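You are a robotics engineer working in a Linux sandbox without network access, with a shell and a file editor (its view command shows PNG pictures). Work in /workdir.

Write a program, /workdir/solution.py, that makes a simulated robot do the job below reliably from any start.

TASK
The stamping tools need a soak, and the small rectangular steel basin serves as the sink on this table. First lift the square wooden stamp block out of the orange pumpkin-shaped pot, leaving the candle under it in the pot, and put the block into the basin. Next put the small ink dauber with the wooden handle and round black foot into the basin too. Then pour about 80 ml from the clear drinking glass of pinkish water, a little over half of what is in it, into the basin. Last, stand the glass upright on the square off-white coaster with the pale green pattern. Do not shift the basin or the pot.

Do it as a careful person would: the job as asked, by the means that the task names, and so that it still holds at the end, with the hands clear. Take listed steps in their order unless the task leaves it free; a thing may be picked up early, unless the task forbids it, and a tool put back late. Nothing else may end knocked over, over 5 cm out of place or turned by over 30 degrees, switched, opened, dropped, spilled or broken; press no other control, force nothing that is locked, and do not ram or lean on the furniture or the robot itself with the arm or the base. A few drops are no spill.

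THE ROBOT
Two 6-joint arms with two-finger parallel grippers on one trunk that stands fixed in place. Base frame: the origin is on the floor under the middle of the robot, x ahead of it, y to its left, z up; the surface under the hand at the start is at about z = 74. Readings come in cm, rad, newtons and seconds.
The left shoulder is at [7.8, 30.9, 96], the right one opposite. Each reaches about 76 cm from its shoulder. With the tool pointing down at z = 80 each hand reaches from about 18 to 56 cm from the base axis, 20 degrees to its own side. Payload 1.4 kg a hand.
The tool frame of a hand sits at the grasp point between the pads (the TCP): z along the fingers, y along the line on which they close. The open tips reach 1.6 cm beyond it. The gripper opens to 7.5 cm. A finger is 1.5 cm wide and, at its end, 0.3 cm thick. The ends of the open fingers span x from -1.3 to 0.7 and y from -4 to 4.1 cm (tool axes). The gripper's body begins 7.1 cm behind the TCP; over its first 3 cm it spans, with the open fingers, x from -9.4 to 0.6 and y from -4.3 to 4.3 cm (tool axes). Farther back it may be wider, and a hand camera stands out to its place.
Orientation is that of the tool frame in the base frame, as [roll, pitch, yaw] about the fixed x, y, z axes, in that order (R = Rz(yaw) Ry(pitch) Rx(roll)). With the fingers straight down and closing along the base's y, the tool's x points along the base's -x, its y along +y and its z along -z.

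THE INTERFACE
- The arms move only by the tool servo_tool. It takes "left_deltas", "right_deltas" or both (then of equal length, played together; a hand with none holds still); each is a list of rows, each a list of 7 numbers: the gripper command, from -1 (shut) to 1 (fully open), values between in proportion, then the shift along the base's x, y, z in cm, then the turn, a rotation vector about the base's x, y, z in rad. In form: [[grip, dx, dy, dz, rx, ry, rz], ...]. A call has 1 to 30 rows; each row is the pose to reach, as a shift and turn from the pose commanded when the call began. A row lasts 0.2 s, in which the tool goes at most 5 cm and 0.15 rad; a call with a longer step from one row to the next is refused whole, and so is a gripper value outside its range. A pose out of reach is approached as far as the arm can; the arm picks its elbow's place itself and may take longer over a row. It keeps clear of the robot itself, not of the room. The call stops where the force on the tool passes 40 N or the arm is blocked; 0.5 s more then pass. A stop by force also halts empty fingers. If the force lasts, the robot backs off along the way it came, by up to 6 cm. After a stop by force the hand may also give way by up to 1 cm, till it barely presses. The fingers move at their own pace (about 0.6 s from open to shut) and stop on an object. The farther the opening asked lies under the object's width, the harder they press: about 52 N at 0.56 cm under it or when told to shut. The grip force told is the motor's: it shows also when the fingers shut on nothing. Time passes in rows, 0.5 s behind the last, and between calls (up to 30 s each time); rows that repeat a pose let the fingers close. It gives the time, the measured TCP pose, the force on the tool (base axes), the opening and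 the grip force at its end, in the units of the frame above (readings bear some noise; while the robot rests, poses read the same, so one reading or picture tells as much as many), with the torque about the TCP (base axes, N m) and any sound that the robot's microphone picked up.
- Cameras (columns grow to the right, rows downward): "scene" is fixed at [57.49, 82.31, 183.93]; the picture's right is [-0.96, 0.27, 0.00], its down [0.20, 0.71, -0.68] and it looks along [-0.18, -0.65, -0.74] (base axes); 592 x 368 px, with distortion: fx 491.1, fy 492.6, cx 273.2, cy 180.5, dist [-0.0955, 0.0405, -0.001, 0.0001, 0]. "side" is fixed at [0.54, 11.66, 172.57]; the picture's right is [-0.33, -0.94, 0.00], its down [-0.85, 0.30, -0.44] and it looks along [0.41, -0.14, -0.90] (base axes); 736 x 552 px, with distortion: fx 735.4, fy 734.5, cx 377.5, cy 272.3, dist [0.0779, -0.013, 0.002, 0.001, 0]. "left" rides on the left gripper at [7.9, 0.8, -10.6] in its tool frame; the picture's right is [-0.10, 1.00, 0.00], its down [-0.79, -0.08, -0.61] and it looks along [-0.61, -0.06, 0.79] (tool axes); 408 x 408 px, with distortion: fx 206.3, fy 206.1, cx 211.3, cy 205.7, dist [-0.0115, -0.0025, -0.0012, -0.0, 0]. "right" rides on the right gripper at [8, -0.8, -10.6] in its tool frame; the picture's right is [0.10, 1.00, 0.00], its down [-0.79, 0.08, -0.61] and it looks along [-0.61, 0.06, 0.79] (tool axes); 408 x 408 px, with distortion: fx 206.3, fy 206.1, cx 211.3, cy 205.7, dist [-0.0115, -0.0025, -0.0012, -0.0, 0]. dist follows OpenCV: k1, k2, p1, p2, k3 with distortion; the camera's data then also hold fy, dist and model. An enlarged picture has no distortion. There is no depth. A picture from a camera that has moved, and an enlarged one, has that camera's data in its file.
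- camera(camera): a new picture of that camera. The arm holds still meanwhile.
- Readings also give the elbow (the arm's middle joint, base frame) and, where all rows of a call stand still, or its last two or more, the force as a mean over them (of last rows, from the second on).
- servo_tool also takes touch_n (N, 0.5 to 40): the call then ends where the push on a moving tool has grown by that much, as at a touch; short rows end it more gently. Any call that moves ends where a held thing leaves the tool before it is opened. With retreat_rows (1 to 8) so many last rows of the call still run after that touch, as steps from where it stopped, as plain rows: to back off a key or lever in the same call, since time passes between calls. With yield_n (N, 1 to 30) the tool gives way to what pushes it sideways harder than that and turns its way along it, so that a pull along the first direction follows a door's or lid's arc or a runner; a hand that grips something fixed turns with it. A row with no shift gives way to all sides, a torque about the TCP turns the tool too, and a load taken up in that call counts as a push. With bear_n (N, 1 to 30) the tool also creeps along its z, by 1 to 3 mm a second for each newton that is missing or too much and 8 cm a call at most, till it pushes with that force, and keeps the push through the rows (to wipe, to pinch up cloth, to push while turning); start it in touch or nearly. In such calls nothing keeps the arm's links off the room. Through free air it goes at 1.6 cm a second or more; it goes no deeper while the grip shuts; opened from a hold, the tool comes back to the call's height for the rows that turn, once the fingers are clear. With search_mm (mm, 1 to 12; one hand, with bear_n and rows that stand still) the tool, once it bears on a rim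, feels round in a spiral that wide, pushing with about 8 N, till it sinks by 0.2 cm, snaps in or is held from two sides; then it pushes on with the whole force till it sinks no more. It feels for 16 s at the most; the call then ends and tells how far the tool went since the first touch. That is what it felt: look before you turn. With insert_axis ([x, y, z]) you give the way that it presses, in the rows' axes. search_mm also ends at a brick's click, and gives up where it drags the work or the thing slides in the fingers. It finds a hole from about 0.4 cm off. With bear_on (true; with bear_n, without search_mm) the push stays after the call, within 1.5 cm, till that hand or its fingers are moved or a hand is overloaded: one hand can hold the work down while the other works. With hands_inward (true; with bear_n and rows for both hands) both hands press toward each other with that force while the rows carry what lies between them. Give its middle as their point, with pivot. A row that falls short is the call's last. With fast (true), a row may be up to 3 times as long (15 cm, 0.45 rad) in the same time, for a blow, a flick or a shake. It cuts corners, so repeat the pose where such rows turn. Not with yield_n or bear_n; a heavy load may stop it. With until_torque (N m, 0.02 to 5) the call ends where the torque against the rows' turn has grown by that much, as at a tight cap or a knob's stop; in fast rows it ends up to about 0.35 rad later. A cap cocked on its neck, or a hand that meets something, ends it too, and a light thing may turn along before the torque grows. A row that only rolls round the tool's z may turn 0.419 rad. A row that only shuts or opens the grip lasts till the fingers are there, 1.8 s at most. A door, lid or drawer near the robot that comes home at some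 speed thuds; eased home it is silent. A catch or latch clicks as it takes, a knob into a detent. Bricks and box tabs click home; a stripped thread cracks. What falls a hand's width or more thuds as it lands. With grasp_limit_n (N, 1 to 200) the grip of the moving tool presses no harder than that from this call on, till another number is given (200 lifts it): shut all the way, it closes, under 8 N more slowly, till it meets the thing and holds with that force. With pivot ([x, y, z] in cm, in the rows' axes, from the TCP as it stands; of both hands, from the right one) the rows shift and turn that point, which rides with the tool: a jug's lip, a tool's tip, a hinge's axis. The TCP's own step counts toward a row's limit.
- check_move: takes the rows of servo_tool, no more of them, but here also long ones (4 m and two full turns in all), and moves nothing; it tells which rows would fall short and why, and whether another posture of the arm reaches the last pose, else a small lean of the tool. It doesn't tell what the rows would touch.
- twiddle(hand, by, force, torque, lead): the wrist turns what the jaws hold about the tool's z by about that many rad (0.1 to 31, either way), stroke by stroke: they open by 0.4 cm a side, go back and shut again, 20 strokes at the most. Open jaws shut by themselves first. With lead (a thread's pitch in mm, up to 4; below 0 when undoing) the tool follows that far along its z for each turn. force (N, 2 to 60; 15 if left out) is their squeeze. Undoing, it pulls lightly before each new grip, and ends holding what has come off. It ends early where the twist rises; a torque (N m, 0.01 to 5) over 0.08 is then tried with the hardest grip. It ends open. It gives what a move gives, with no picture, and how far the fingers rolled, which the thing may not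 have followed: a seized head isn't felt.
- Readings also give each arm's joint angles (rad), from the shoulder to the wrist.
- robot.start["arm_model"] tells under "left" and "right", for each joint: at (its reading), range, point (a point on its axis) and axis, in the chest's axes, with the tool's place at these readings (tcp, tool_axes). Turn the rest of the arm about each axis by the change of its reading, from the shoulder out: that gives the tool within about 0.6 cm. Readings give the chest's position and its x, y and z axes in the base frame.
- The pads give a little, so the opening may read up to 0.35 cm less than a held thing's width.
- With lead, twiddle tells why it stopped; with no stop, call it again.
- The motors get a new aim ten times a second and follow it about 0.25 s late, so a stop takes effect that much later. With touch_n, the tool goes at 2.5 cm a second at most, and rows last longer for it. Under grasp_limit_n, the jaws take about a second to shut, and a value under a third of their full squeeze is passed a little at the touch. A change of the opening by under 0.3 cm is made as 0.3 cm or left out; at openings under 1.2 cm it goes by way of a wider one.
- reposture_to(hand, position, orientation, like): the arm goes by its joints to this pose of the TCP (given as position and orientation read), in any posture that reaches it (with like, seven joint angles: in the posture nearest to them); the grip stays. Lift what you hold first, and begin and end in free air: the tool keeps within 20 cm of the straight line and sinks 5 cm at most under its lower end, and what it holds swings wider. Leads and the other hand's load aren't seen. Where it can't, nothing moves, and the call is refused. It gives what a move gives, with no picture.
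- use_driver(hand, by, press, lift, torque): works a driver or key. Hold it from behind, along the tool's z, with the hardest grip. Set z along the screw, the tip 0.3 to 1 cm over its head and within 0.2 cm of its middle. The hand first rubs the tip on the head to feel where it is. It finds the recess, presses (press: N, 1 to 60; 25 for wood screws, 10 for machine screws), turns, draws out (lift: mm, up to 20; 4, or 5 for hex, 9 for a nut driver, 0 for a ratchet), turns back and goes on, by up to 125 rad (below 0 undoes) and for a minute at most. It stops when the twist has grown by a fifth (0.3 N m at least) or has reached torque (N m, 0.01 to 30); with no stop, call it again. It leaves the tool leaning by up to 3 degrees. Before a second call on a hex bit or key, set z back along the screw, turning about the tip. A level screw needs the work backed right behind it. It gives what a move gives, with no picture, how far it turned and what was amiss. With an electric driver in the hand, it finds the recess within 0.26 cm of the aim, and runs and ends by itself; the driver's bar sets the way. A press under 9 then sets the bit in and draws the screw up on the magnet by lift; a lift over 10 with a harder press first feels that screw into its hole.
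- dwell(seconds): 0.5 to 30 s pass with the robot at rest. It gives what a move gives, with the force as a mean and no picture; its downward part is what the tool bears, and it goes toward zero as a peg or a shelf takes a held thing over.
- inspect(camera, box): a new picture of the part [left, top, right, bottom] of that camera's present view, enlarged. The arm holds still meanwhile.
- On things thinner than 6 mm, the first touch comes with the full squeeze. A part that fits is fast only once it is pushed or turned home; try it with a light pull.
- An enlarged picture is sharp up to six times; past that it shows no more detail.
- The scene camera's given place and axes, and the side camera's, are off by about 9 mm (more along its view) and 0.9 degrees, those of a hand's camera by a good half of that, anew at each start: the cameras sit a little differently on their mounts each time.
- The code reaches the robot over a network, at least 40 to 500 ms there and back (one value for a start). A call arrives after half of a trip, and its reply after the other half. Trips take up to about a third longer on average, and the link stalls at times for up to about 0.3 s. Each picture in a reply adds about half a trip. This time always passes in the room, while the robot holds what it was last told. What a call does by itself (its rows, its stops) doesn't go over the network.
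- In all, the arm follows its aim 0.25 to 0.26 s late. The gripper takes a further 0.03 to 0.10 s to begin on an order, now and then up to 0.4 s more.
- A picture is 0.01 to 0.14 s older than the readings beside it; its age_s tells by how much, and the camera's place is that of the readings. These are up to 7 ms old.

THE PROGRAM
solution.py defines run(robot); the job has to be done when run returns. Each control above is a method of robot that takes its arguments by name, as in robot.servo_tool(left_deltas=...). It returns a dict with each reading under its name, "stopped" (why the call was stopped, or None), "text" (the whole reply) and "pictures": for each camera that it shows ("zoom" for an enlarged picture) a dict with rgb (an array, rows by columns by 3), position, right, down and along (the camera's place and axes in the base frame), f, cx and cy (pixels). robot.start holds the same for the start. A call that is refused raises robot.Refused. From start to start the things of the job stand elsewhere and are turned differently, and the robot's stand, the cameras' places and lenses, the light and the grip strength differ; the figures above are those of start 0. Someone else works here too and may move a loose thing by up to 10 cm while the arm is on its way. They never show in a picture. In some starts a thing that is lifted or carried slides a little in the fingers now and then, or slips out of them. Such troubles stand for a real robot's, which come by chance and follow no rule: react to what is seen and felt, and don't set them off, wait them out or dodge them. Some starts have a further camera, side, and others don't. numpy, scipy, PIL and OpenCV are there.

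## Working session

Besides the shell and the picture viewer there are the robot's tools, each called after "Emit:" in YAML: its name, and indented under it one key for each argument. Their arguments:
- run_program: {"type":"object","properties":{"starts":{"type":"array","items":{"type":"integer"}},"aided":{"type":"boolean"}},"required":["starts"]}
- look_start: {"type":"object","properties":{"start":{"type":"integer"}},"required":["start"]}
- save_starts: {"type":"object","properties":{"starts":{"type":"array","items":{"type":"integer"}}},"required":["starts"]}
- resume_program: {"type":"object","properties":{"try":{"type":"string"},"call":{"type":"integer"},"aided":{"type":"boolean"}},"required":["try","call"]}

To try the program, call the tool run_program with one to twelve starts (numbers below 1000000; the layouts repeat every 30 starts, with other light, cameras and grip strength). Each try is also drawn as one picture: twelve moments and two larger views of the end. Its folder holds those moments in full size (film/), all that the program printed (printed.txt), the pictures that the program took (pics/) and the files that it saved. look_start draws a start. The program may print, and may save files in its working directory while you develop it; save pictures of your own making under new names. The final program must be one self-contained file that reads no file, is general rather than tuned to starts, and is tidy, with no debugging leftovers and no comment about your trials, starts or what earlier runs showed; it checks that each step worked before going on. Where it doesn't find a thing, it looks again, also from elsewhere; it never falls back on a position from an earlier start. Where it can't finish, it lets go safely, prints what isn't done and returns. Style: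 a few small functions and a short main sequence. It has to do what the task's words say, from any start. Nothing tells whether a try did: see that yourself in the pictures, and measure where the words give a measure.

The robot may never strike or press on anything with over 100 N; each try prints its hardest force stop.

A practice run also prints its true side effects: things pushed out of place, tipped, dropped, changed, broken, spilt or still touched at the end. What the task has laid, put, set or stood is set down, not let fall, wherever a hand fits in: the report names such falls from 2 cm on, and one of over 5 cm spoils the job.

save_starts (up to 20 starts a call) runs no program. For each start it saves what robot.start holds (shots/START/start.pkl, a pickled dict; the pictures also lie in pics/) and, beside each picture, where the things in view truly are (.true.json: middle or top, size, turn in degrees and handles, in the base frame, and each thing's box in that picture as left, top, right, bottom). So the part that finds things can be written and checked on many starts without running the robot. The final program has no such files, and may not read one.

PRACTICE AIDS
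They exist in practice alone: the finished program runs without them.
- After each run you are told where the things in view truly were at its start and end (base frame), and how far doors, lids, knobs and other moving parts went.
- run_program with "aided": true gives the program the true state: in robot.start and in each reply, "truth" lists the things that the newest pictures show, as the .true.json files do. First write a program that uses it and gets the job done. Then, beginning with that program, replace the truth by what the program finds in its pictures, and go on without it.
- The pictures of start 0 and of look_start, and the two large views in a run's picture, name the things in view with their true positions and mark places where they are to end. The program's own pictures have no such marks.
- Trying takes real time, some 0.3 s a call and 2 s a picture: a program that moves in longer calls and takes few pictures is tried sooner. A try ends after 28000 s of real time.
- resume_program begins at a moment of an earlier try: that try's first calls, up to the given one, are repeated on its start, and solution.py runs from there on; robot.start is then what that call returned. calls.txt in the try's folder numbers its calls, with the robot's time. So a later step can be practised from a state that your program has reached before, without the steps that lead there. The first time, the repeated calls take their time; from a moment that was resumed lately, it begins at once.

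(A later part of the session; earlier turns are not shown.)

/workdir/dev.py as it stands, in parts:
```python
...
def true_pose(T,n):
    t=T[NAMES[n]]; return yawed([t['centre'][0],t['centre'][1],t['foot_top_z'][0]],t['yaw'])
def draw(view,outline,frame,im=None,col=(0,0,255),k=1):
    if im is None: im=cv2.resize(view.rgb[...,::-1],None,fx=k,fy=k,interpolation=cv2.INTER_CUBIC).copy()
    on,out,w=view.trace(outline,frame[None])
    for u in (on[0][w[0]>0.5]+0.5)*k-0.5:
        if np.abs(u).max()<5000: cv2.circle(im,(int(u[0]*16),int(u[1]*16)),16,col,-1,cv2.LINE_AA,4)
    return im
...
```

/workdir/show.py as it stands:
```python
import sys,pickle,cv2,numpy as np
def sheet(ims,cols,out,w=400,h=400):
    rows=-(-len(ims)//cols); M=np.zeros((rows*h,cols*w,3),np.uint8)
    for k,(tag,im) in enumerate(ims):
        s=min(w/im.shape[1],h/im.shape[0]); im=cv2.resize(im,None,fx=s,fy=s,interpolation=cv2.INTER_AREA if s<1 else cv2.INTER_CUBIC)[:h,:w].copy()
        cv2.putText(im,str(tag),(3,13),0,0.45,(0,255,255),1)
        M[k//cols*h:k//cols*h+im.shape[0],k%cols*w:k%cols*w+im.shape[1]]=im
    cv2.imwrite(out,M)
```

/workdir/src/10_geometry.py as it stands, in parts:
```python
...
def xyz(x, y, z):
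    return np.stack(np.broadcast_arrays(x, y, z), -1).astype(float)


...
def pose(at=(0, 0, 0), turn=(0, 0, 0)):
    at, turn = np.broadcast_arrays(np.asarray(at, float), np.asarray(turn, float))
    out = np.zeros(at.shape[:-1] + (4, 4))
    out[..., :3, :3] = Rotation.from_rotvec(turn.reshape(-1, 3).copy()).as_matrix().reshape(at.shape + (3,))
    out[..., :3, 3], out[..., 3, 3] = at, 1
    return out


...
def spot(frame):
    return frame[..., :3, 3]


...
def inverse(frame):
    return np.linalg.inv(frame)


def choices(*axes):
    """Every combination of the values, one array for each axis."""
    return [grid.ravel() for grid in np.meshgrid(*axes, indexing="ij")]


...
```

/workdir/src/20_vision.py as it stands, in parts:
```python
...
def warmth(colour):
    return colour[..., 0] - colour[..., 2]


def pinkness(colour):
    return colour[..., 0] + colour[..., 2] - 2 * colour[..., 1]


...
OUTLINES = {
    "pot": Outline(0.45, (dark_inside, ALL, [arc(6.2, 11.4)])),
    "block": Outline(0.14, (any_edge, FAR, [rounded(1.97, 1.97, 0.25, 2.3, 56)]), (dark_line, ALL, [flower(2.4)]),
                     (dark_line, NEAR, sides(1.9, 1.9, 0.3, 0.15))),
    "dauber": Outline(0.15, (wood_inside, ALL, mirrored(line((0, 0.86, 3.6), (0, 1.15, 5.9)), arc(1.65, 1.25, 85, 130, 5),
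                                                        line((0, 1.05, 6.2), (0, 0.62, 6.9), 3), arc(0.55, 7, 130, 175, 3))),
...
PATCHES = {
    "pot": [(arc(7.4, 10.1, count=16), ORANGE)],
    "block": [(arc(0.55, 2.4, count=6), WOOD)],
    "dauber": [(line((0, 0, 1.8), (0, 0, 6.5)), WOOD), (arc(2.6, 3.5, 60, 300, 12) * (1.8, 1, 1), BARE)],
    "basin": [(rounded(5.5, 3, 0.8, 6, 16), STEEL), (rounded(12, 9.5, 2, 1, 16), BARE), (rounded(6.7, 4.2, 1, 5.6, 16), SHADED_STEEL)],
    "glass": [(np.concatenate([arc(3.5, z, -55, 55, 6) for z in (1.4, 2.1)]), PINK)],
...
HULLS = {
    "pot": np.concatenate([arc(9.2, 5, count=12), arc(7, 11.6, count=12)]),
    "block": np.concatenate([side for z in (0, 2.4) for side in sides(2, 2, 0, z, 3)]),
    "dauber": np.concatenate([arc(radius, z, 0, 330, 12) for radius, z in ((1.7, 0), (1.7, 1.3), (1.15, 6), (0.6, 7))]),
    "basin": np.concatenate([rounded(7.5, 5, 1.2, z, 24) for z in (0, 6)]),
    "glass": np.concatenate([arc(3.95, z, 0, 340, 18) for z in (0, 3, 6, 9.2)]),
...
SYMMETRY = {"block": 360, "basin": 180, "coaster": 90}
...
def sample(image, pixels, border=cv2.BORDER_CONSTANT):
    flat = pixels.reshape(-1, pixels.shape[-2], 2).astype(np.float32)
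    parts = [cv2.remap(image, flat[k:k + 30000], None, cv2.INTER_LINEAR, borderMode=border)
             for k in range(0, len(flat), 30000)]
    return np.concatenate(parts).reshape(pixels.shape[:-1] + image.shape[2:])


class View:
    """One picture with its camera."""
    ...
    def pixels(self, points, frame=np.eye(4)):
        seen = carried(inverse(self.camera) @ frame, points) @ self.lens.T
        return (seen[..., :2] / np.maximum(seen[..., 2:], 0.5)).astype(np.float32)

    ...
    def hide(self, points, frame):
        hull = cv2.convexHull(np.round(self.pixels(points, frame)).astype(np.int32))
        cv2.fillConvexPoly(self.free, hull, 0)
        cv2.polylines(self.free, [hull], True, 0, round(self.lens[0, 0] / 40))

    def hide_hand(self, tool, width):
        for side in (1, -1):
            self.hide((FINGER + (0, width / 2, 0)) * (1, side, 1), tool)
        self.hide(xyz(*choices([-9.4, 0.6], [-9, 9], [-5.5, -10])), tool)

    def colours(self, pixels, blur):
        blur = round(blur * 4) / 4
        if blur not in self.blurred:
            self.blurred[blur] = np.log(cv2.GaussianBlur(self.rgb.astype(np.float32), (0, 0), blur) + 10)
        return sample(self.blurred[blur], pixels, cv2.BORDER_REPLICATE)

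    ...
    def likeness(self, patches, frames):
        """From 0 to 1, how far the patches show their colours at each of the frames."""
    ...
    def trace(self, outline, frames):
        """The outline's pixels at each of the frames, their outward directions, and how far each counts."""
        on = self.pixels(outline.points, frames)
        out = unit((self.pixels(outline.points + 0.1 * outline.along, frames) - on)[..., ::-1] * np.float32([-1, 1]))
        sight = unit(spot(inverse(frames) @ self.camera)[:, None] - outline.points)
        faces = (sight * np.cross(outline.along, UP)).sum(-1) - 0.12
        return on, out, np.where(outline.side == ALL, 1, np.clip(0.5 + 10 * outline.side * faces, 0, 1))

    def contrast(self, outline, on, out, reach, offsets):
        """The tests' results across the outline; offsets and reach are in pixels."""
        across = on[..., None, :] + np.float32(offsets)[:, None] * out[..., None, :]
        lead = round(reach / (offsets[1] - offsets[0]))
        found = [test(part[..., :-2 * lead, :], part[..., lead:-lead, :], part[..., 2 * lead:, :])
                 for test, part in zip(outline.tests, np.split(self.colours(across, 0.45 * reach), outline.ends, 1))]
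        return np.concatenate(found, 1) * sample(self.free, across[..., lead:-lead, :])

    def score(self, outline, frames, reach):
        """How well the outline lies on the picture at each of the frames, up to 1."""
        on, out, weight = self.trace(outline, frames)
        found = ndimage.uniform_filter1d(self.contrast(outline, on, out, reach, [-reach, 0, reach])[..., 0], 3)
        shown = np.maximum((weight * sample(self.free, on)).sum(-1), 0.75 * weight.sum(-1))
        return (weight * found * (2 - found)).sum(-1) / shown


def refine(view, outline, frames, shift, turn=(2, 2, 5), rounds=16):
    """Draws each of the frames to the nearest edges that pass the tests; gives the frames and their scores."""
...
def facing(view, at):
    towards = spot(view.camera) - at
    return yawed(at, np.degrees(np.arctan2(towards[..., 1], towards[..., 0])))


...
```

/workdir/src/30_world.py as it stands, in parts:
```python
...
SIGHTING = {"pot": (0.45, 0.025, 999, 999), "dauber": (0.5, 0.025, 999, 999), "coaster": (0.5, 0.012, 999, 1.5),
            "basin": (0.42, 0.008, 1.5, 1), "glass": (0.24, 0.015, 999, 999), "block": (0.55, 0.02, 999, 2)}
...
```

```bash
cd /workdir; grep -v '^$' runs/008_start1/printed.txt | head -105 | cut -c1-190
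```

```text
== survey  cpu 0
  1 t2 l  6 ( 24.0  40.0 104.0 h  10 p 10) -> ( 24.3  40.1 103.9 h   9 p 10) d[ 0.26  0.12 -0.09] w7.51 F[2. 2. 2.] fix[0. 0. 0. 0. 0. 0.] 
  2 t4 r  7 ( 31.0 -12.0 105.0 h   8 p 18) -> ( 30.8 -12.3 104.9 h   8 p 17) d[-0.25 -0.34 -0.08] w7.51 F[-1. -2. -1.] fix[0. 0. 0. 0. 0. 0.] 
     3 r   basin   0.35 ( 51.0   1.1  73.3 y  89 t  3) true( 50.0   0.0  74.0 y   0 t  0)
     4 r Z basin   0.39 ( 50.0   0.4  74.5 y  86 t  2) true( 50.0   0.0  74.0 y   0 t  0)
     3 r   pot     0.82 ( 44.9  22.9  76.5 y-125 t  4) true( 42.0  20.0  74.0 y   0 t  0)
     5 r Z pot     0.83 ( 44.4  22.4  77.0 y-124 t  3) true( 42.0  20.0  74.0 y   0 t  0)
     3 r   dauber  0.83 ( 49.7  -8.3  74.2 y-170 t  0) true( 49.0  -8.6  74.0 y -46 t  0)
     6 r Z dauber  0.89 ( 49.9  -8.2  74.3 y-169 t  1) true( 49.0  -8.6  74.0 y -46 t  0)
     3 r   glass   0.66 ( 50.9 -25.6  73.9 y 160 t  2) true( 50.6 -25.8  74.0 y-131 t  0)
     7 r Z glass   0.88 ( 50.7 -25.4  74.2 y 161 t  2) true( 50.6 -25.8  74.0 y-131 t  0)
     3 r   coaster 0.84 ( 38.6 -22.3  73.6 y   1 t  0) true( 38.7 -23.2  74.0 y -86 t  0)
     8 r Z coaster 0.89 ( 38.5 -22.2  73.9 y   1 t  1) true( 38.7 -23.2  74.0 y -86 t  0)
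  9 t11 r  6 ( 37.0 -16.0 106.0 h  -0 p 28) -> ( 37.2 -15.4 105.9 h   1 p 28) d[ 0.23  0.62 -0.06] w7.51 F[3. 2. 2.] fix[ 0.   0.  -0.4 -3.   2.   0. ] 
     10 r   dauber  0.82 ( 49.9  -8.3  74.4 y-163 t  0) true( 49.0  -8.6  74.0 y -46 t  0)
        take dauber chi 1.3 miss [ 0.26 -0.3  -0.44]
     10 r   glass   0.71 ( 51.2 -25.6  74.2 y 161 t  3) true( 50.6 -25.8  74.0 y-131 t  0)
        take glass chi 1.5 miss [ 0.34 -0.03 -0.21]
     10 r   basin   0.35 ( 51.0   0.0  74.7 y  -2 t  0) true( 50.0   0.0  74.0 y   0 t  0)
     11 r Z basin   0.36 ( 51.6   0.5  74.2 y  -3 t  2) true( 50.0   0.0  74.0 y   0 t  0)
  12 t17 r 12 ( 24.0 -40.0 104.0 h -10 p 10) -> ( 23.8 -40.2 104.1 h -11 p 11) d[-0.17 -0.18  0.08] w7.51 F[-0.  2. -3.] fix[-0.1  0.1 -0.7 -2.9  1.5 -0.1] 
  13 t20 l 12 ( 32.0  14.0 106.0 h -12 p 20) -> ( 31.6  14.2 106.1 h -11 p 20) d[-0.42  0.15  0.06] w7.51 F[-2.  1. -2.] fix[0. 0. 0. 0. 0. 0.] 
     14 l   pot     0.83 ( 41.4  20.2  74.1 y-170 t  0) true( 42.0  20.0  74.0 y   0 t  0)
        take pot chi 1.4 miss [-2.22  1.75 -0.08]
     14 l   dauber  0.62 ( 50.6  -6.1  75.5 y 142 t  2) true( 49.0  -8.6  74.0 y -46 t  0)
        take dauber chi 2.8 miss [ 1.57  1.71 -1.4 ]
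     14 l   glass   0.50 ( 53.1 -26.7  74.1 y 125 t  3) true( 50.6 -25.8  74.0 y-131 t  0)
        take glass chi 4.3 miss [ 2.04 -0.27 -0.03]
     14 l   coaster 0.84 ( 39.5 -23.0  74.0 y   3 t  0) true( 38.7 -23.2  74.0 y -86 t  0)
        take coaster chi 1.8 miss [-0.5   0.4   0.01]
     14 l   basin   0.55 ( 49.6   0.9  74.8 y 178 t  1) true( 50.0   0.0  74.0 y   0 t  0)
     15 l Z basin   0.57 ( 50.8   0.2  73.8 y   0 t  1) true( 50.0   0.0  74.0 y   0 t  0)
== survey  cpu 7
  17 t27 l 11 ( 24.0  40.0 104.0 h  10 p 10) -> ( 24.1  39.8 103.9 h  10 p 11) d[ 0.1  -0.18 -0.1 ] w7.51 F[ 1. -2.  1.] fix[-0.1  0.4  0.1  1.6 -0.8 -4.9] 
  18 t30 r 12 ( 31.0 -12.0 105.0 h   8 p 18) -> ( 31.2 -12.1 105.0 h   9 p 17) d[ 0.18 -0.12  0.04] w7.51 F[-2. -2. -2.] fix[-0.  -0.1 -0.6 -3.5  2.1  1.6] 
     19 r   pot     0.86 ( 42.5  21.0  73.8 y-122 t  0) true( 42.0  20.0  74.0 y   0 t  0)
        take pot chi 0.2 miss [0.7  0.44 0.21]
     19 r   dauber  0.83 ( 49.0  -8.4  74.0 y-167 t  1) true( 49.0  -8.6  74.0 y -46 t  0)
        take dauber chi 0.2 miss [-0.54 -0.1  -0.  ]
     19 r   glass   0.67 ( 51.6 -25.6  73.9 y 162 t  3) true( 50.6 -25.8  74.0 y-131 t  0)
        take glass chi 0.0 miss [0.18 0.08 0.12]
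     19 r   coaster 0.85 ( 39.1 -22.8  73.9 y   3 t  0) true( 38.7 -23.2  74.0 y -86 t  0)
        take coaster chi 0.1 miss [-0.13  0.11  0.12]
     19 r   basin   0.46 ( 50.7   0.4  73.7 y  -0 t  1) true( 50.0   0.0  74.0 y   0 t  0)
        take basin chi 0.4 miss [-0.1  -0.02  0.34]
     19 r   block   0.29 ( 43.1  21.1  81.0 y   1 t  1) true( 42.0  20.0  81.5 y   0 t  0)
     19 r   block   0.28 ( 43.1  21.1  81.0 y   1 t  1) true( 42.0  20.0  81.5 y   0 t  0)
     19 r   block   0.28 ( 43.1  21.1  81.1 y   1 t  1) true( 42.0  20.0  81.5 y   0 t  0)
  20 t36 r  5 ( 37.0 -16.0 106.0 h  -0 p 28) -> ( 36.9 -15.8 105.8 h   1 p 28) d[-0.09  0.2  -0.18] w7.51 F[1. 2. 1.] fix[-0.1 -0.1 -0.5 -3.9  1.2  1.4] 
     21 r   dauber  0.82 ( 50.2  -8.6  74.1 y-163 t  1) true( 49.0  -8.6  74.0 y -46 t  0)
        take dauber chi 2.1 miss [ 0.49 -0.52 -0.13]
     21 r   glass   0.70 ( 51.6 -25.9  74.4 y 161 t  3) true( 50.6 -25.8  74.0 y-131 t  0)
        take glass chi 1.4 miss [ 0.11 -0.14 -0.4 ]
     21 r   basin   0.45 ( 50.3  -0.4  74.8 y  -0 t  0) true( 50.0   0.0  74.0 y   0 t  0)
     21 r   block   0.00 ( 38.5  16.3  81.5 y   0 t  0) true( 42.0  20.0  81.5 y   0 t  0)
     21 r   block   0.06 ( 38.8   6.8  81.3 y-132 t  1) true( 42.0  20.0  81.5 y   0 t  0)
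     21 r   block   0.25 ( 67.7  21.1  79.6 y -51 t  2) true( 42.0  20.0  81.5 y   0 t  0)
  22 t44 r 16 ( 24.0 -40.0 104.0 h -10 p 10) -> ( 24.0 -40.2 104.2 h -11 p 12) d[-0.02 -0.2   0.21] w7.51 F[-2.  4. -4.] fix[-0.2 -0.  -0.8 -3.6  1.2  1.4] 
  23 t48 l 12 ( 32.0  14.0 106.0 h -12 p 20) -> ( 31.8  14.1 106.2 h -13 p 19) d[-0.21  0.1   0.16] w7.51 F[-2.  2. -1.] fix[ 0.   0.4  0.1  1.5 -0.9 -5. ] 
     24 l   pot     0.83 ( 42.1  20.3  74.6 y-175 t  0) true( 42.0  20.0  74.0 y   0 t  0)
        take pot chi 0.3 miss [-0.3   0.46 -0.61]
     24 l   dauber  0.61 ( 47.9  -6.5  75.5 y 138 t  2) true( 49.0  -8.6  74.0 y -46 t  0)
        take dauber chi 2.7 miss [-1.56  2.02 -1.38]
     24 l   glass   0.51 ( 52.6 -26.9  74.1 y 124 t  3) true( 50.6 -25.8  74.0 y-131 t  0)
        take glass chi 2.0 miss [ 1.31 -0.51  0.02]
     24 l   coaster 0.84 ( 39.5 -22.9  73.9 y   2 t  0) true( 38.7 -23.2  74.0 y -86 t  0)
        take coaster chi 1.6 miss [-0.48  0.12  0.06]
     24 l   basin   0.54 ( 50.0   0.6  74.6 y 178 t  1) true( 50.0   0.0  74.0 y   0 t  0)
        take basin chi 1.7 miss [ 0.61 -0.4  -0.65]
     24 l   block   0.53 ( 42.6  20.1  81.7 y  -2 t  1) true( 42.0  20.0  81.5 y   0 t  0)
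     25 l Z block   0.82 ( 43.7  20.2  80.4 y  -0 t  2) true( 42.0  20.0  81.5 y   0 t  0)
        take block chi 2.3 miss [-0.06 -1.07  1.13]
== pick_up block cpu 17
== approach block cpu 17
  26 t53 l  8 ( 42.4  20.2  91.8 h  -0 p 20) -> ( 42.8  19.9  92.3 h  -0 p 21) d[ 0.37 -0.29  0.43] w7.51 F[ 1. -1.  2.] fix[-0.   0.1  0.   1.9 -1.3 -5.3] 
     27 l   pot     0.81 ( 42.4  20.3  74.3 y 171 t  1) true( 42.0  20.0  74.0 y   0 t  0)
        take pot chi 0.4 miss [-0.24  0.35 -0.25]
     27 l   block   0.66 ( 42.8  20.2  81.1 y  -0 t  0) true( 42.0  20.0  81.5 y   0 t  0)
     28 l Z block   0.85 ( 43.0  20.2  80.9 y  -0 t  1) true( 42.0  20.0  81.5 y   0 t  0)
        take block chi 2.0 miss [ 0.01 -0.08  0.59]
  29 t58 l 10 ( 42.2  20.2  87.8 h  -0 p 20) -> ( 42.2  20.1  88.1 h   0 p 20) d[ 0.01 -0.13  0.22] w7.51 F[-1. -0.  2.] fix[ 0.1  0.2  0.2  1.8 -1.2 -5.1] 
     30 l   block   0.79 ( 42.9  20.1  81.2 y  -0 t  2) true( 42.0  20.0  81.5 y   0 t  0)
     31 l Z block   0.87 ( 42.8  20.2  81.3 y   0 t  1) true( 42.0  20.0  81.5 y   0 t  0)
        take block chi 0.4 miss [-0.05 -0.04  0.15]
  32 t61 l  1 ( 42.2  20.2  87.8 h   0 p 20) -> ( 42.1  20.2  87.8 h   0 p 20) d[-0.07 -0.04 -0.05] w5.80 F[-0. -1.  3.] fix[ 0.1  0.2  0.3  1.6 -0.9 -5.1] 
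  33 t63 l  5 ( 42.2  20.2  83.8 h   0 p 20) -> ( 42.3  20.3  83.7 h   0 p 20) d[ 0.13  0.12 -0.15] w5.80 F[ 0. -0.  1.] fix[ 0.1  0.2  0.3  1.6 -0.9 -5.1] 
  34 t64 l  1 ( 42.2  20.2  83.8 h   0 p 20) -> ( 42.3  20.2  83.5 h   0 p 20) d[ 0.05  0.02 -0.28] w5.80 F[ 5. -2.  2.] fix[ 0.1  0.2  0.3  1.6 -0.9 -5.1] 
  35 t65 l  1 ( 42.2  20.2  83.8 h   0 p 20) -> ( 42.3  20.3  83.6 h   0 p 20) d[ 0.09  0.09 -0.25] w5.80 F[ 2. -0. -0.] fix[ 0.1  0.2  0.3  1.6 -0.9 -5.1] 
  36 t67 l  2 ( 42.3  20.3  83.6 h   0 p 20) -> ( 42.1  20.3  83.6 h  -0 p 20) d[-0.21  0.01  0.  ] w3.94 F[ 1. -0.  0.] fix[ 0.1  0.2  0.3  1.6 -0.9 -5.1] {'grasp_limit_n': 30}
  37 t69 l  6 ( 42.1  20.3  90.6 h  -0 p 20) -> ( 41.7  20.5  89.9 h  -0 p 19) d[-0.41  0.13 -0.68] w3.94 F[ 2. -1. -2.] fix[ 0.1  0.2  0.3  1.6 -0.9 -5.1] 
== approach basin cpu 20
  40 t74 l 15 ( 43.8   9.4  96.8 h  -0 p 20) -> ( 44.0   9.3  97.7 h   0 p 21) d[ 0.2  -0.12  0.86] w3.94 F[-6.  3. -3.] fix[ 0.1  0.2  0.3  1.6 -0.9 -5.1] 
     41 l   dauber  0.63 ( 50.9  -9.9  72.7 y 132 t  1) true( 49.0  -8.6  74.0 y -46 t  0)
        take dauber chi 3.7 miss [ 1.13 -1.92  1.27]
     41 l   basin   0.56 ( 50.3   0.8  74.2 y  -1 t  0) true( 50.0   0.0  74.0 y   0 t  0)
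     42 l Z basin   0.46 ( 50.6   0.8  74.1 y   0 t  2) true( 50.0   0.0  74.0 y   0 t  0)
        take basin chi 1.2 miss [-0.11 -0.26 -0.06]
  43 t79 l 15 ( 46.8   0.5  84.3 h   0 p 20) -> ( 46.7   0.6  84.5 h   0 p 20) d[-0.07  0.07  0.2 ] w3.94 F[-6.  5. -1.] fix[-0.   0.4  0.2  1.9 -0.1 -5.2] 
     44 l   dauber  0.68 ( 49.7  -8.9  73.9 y 143 t  1) true( 49.0  -8.6  74.0 y -46 t  0)
        take dauber chi 1.8 miss [ 0.1  -0.78  0.1 ]
     44 l   basin   0.62 ( 50.3   0.7  74.4 y  -0 t  1) true( 50.0   0.0  74.0 y   0 t  0)
     45 l Z basin   0.67 ( 50.4   0.6  74.4 y  -0 t  2) true( 50.0   0.0  74.0 y   0 t  0)
        take basin chi 2.0 miss [ 0.19 -0.2  -0.4 ]
== set_down  cpu 21
  46 t82 l  1 ( 46.7   0.6  84.3 h  -0 p 20) -> ( 46.9   0.6  84.2 h  -0 p 19) d[ 0.19  0.08 -0.15] w3.94 F[-2.  1.  0.] fix[ 0.1  0.7 -0.2  1.6  0.5 -5.2] 
```

```bash
cd /workdir; cat > lv.py <<'E'
# usage: lv.py run out n1 n2 ... | all : sheet of logged pictures with the fits drawn
from dev import *
def load(run):
    return pickle.load(open(glob.glob(f'/workdir/runs/{run}*/log.pkl')[0],'rb'))
def view_from(e,mask=True):
    v=View(e['picture']); v.camera=e['camera']; v.white=e['white']
    if mask and e['width'] is not None:
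        tool=v.camera@inverse(e['mount']); v.hide_hand(tool,e['width'])
        if e['load']: v.hide(HULLS[e['load'][0]],tool@e['load'][1])
    return v
if __name__=='__main__':
    L=load(sys.argv[1]); ns=sys.argv[3:]; ims=[]
    for e in L:
        if ns==['all'] or str(e['n']) in ns:
            v=view_from(e); im=v.rgb[...,::-1].copy()
            for name,f,s,cam in e['found']:
                v.camera=cam
                if s>0.15: draw(v,OUTLINES[name],f,im,(0,0,255) if s>SIGHTING[name][0] else (255,0,0))
            if e['load']:
                v.camera=e['camera']; draw(v,OUTLINES[e['load'][0]],v.camera@inverse(e['mount'])@e['load'][1],im,(0,255,0))
            ims.append((f"{e['n']} {e['eye']} {e['step']}",im))
    c=min(len(ims),4 if len(ims)<13 else 5); sheet(ims,c,sys.argv[2],*([408,408] if c<5 else [330,330]))
E
python lv.py 008 v/a.png all
```

```text
(no output)
```

View /workdir/v/a.png

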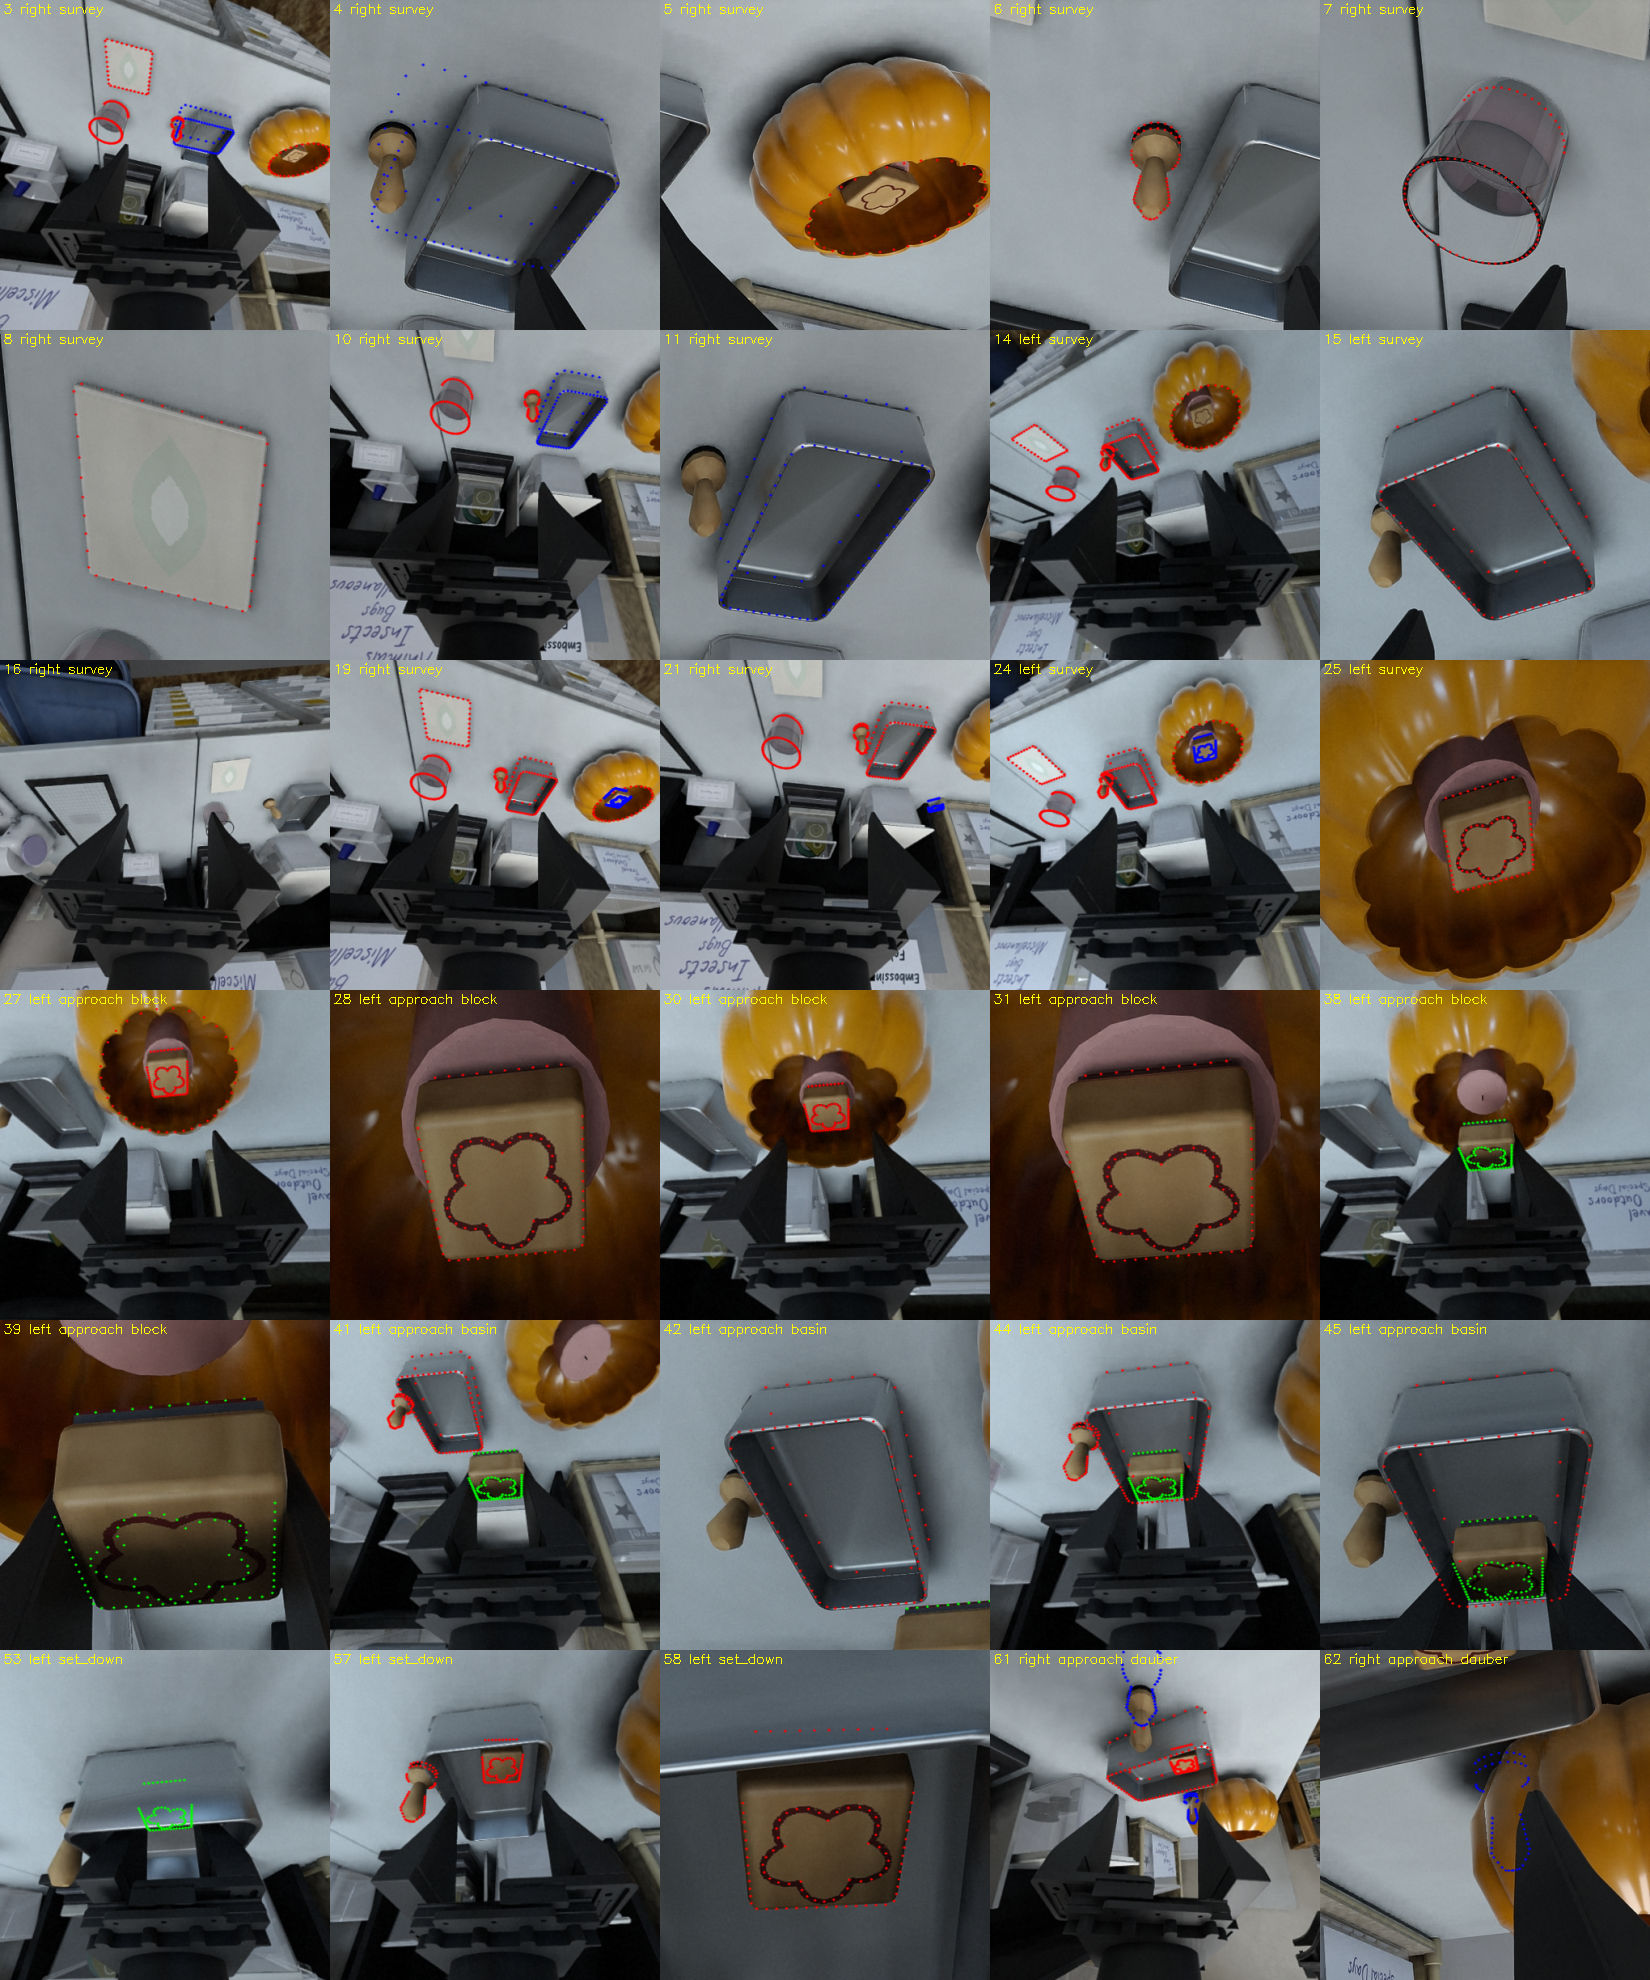

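```bash
cd /workdir; cat > d1.py <<'E'
from lv import *
def parts(v,name,f):
    o=OUTLINES[name]; sight=np.linalg.norm(spot(inverse(f)@v.camera)-o.middle); reach=max(1.4,o.detail*v.lens[0,0]/sight)
    on,out,w=v.trace(o,f[None]); c=v.contrast(o,on,out,reach,[-reach,0,reach])[0,:,0]; c=c*(2-c); w=w[0]*sample(v.free,on)[0]
    return 'edge %.2f'%v.score(o,f[None],reach)[0]+' ['+' '.join('%.2f/%d'%((a*b).sum()/max(b.sum(),1),b.sum()) for a,b in zip(np.split(c,o.ends),np.split(w,o.ends)))+'] like '+' '.join('%.2f'%v.likeness([p],f[None])[0] for p in PATCHES[name])
def tones(v,pts,f):
    c=v.colours(v.pixels(pts,f),1)-v.white; return xyz(c[...,1],warmth(c),pinkness(c))
if __name__=='__main__':
  L=load(sys.argv[1]); name=sys.argv[2]
  for e in L:
    if str(e['n']) in sys.argv[3:]:
        v=view_from(e); f0=true_pose(e['truth'],name)
        if name not in SYMMETRY: f0=facing(v,spot(f0))
        dx,dy=choices([-1.5,0,1.5],[-1.5,0,1.5]); fr,s=refine(v,OUTLINES[name],pose(xyz(dx,dy,0))@f0,1); f=fr[np.argmax(s)]
        print(e['n'],parts(v,name,f),spot(f)-spot(f0),np.exp(v.white)-10)
        for p,c in PATCHES[name]:
            t=tones(v,p,f); print('     ',np.percentile(t,[10,50,90],axis=0).T.round(2).tolist())
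E
python d1.py 008 basin 3 4 10 11 15 42 45 61; python d1.py 008 dauber 61
```

```text
3 edge 0.49 [0.19/30 0.93/22 0.30/14 0.61/8] like 0.87 1.00 1.00 [0.73 1.34 2.55] [165.99 174.59 178.12]
      [[-1.4, -0.73, -0.36], [-0.19, -0.0, 0.01], [-0.01, 0.01, 0.02]]
      [[-0.77, -0.01, 0.04], [-0.03, 0.0, 0.01], [-0.0, 0.0, 0.01]]
      [[-1.44, -0.7, -0.47], [-0.2, -0.0, 0.01], [-0.0, 0.01, 0.03]]
4 edge 0.46 [-0.04/30 0.93/23 0.60/15 0.58/8] like 0.77 1.00 1.00 [1.94 2.01 1.65] [141.88 149.4  152.5 ]
      [[-1.33, -0.79, -0.39], [-0.2, -0.01, 0.02], [-0.01, 0.0, 0.03]]
      [[-0.97, -0.01, 0.04], [-0.03, 0.0, 0.01], [-0.0, 0.01, 0.02]]
      [[-1.32, -0.83, -0.55], [-0.21, -0.01, 0.02], [-0.01, 0.0, 0.03]]
10 edge 0.50 [0.01/30 0.95/34 0.38/15 0.64/9] like 0.70 1.00 1.00 [ 0.9  -0.01  0.72] [152.88 161.14 164.87]
      [[-1.48, -0.81, -0.31], [-0.16, -0.01, 0.01], [-0.01, 0.0, 0.03]]
      [[-0.61, 0.03, 0.07], [-0.05, 0.0, 0.01], [0.0, 0.0, 0.02]]
      [[-1.33, -0.77, -0.43], [-0.18, -0.01, 0.02], [0.0, 0.01, 0.03]]
11 edge 0.58 [0.15/30 0.93/34 0.61/15 0.57/9] like 0.62 1.00 1.00 [1.63 0.48 0.19] [132.85 140.25 143.71]
      [[-1.48, -0.88, -0.37], [-0.18, -0.02, 0.02], [-0.01, 0.02, 0.05]]
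      [[-0.87, 0.02, 0.08], [-0.04, 0.0, 0.02], [-0.0, 0.0, 0.03]]
      [[-1.35, -0.8, -0.46], [-0.18, -0.01, 0.03], [-0.01, 0.0, 0.04]]
15 edge 0.57 [0.07/30 0.93/33 0.73/15 0.50/8] like 1.00 1.00 1.00 [ 0.81  0.23 -0.18] [145.91 159.32 168.24]
      [[-1.39, -1.01, -0.56], [-0.11, -0.03, 0.01], [-0.01, -0.0, 0.04]]
      [[-1.07, -0.05, 0.04], [-0.02, 0.0, 0.17], [-0.02, -0.01, 0.01]]
      [[-1.4, -0.93, -0.61], [-0.1, -0.01, 0.01], [-0.01, 0.01, 0.02]]
42 edge 0.59 [0.26/29 0.92/29 0.57/13 0.48/10] like 0.70 1.00 1.00 [0.63 0.79 0.05] [130.07 139.68 146.58]
      [[-1.45, -0.89, -0.44], [-0.13, -0.04, -0.02], [-0.04, 0.0, 0.03]]
      [[-0.52, -0.02, 0.09], [-0.06, -0.03, -0.01], [-0.02, -0.01, -0.0]]
      [[-1.43, -0.91, -0.5], [-0.12, -0.05, -0.02], [-0.04, -0.0, 0.02]]
45 edge 0.67 [0.93/12 0.91/23 0.73/6 0.58/6] like 1.00 1.00 1.00 [0.36 0.64 0.4 ] [122.28 133.06 141.29]
      [[-2.09, -1.0, -0.65], [0.02, 0.33, 0.58], [-0.12, -0.01, 0.04]]
      [[-1.61, -0.06, 0.06], [-0.01, 0.0, 0.29], [-0.06, -0.02, -0.01]]
      [[-1.93, -1.38, -0.86], [-0.03, 0.02, 0.33], [-0.02, 0.01, 0.06]]
61 edge 0.59 [0.07/20 0.91/43 0.38/11 0.53/10] like 0.86 1.00 1.00 [-0.45 -0.42 -0.22] [183.25 191.89 195.67]
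      [[-1.23, -1.11, -0.52], [-0.08, 0.02, 0.38], [-0.05, 0.02, 0.03]]
      [[-1.34, -0.32, 0.04], [-0.02, -0.0, 0.02], [-0.0, 0.0, 0.04]]
      [[-1.19, -1.05, -0.64], [-0.03, 0.01, 0.18], [0.01, 0.02, 0.04]]
61 edge 0.84 [0.80/38 0.88/9 0.93/9] like 1.00 0.15 [-0.62 -0.43  0.42] [183.25 191.89 195.67]
      [[-0.82, -0.71, -0.68], [0.56, 0.56, 0.6], [-0.14, -0.12, -0.1]]
      [[-0.96, -0.81, -0.46], [-0.04, -0.01, 0.04], [-0.01, -0.0, 0.01]]
```

```bash
cd /workdir; cat > d2.py <<'E'
from d1 import *
L=load('008'); ims=[]
for e in L:
    if e['n'] in (4,11,15,42):
        v=view_from(e); f0=true_pose(e['truth'],'basin')
        dx,dy=choices([-1.5,0,1.5],[-1.5,0,1.5]); fr,s=refine(v,OUTLINES['basin'],pose(xyz(dx,dy,0))@f0,1); f=fr[np.argmax(s)]
        im=draw(v,OUTLINES['basin'],f,k=2); im=np.clip(im*1.3,0,255).astype(np.uint8)
        ims.append((e['n'],im))
sheet(ims,2,'v/a.png',640,640)
E
python d2.py
```

```text
(no output)
```

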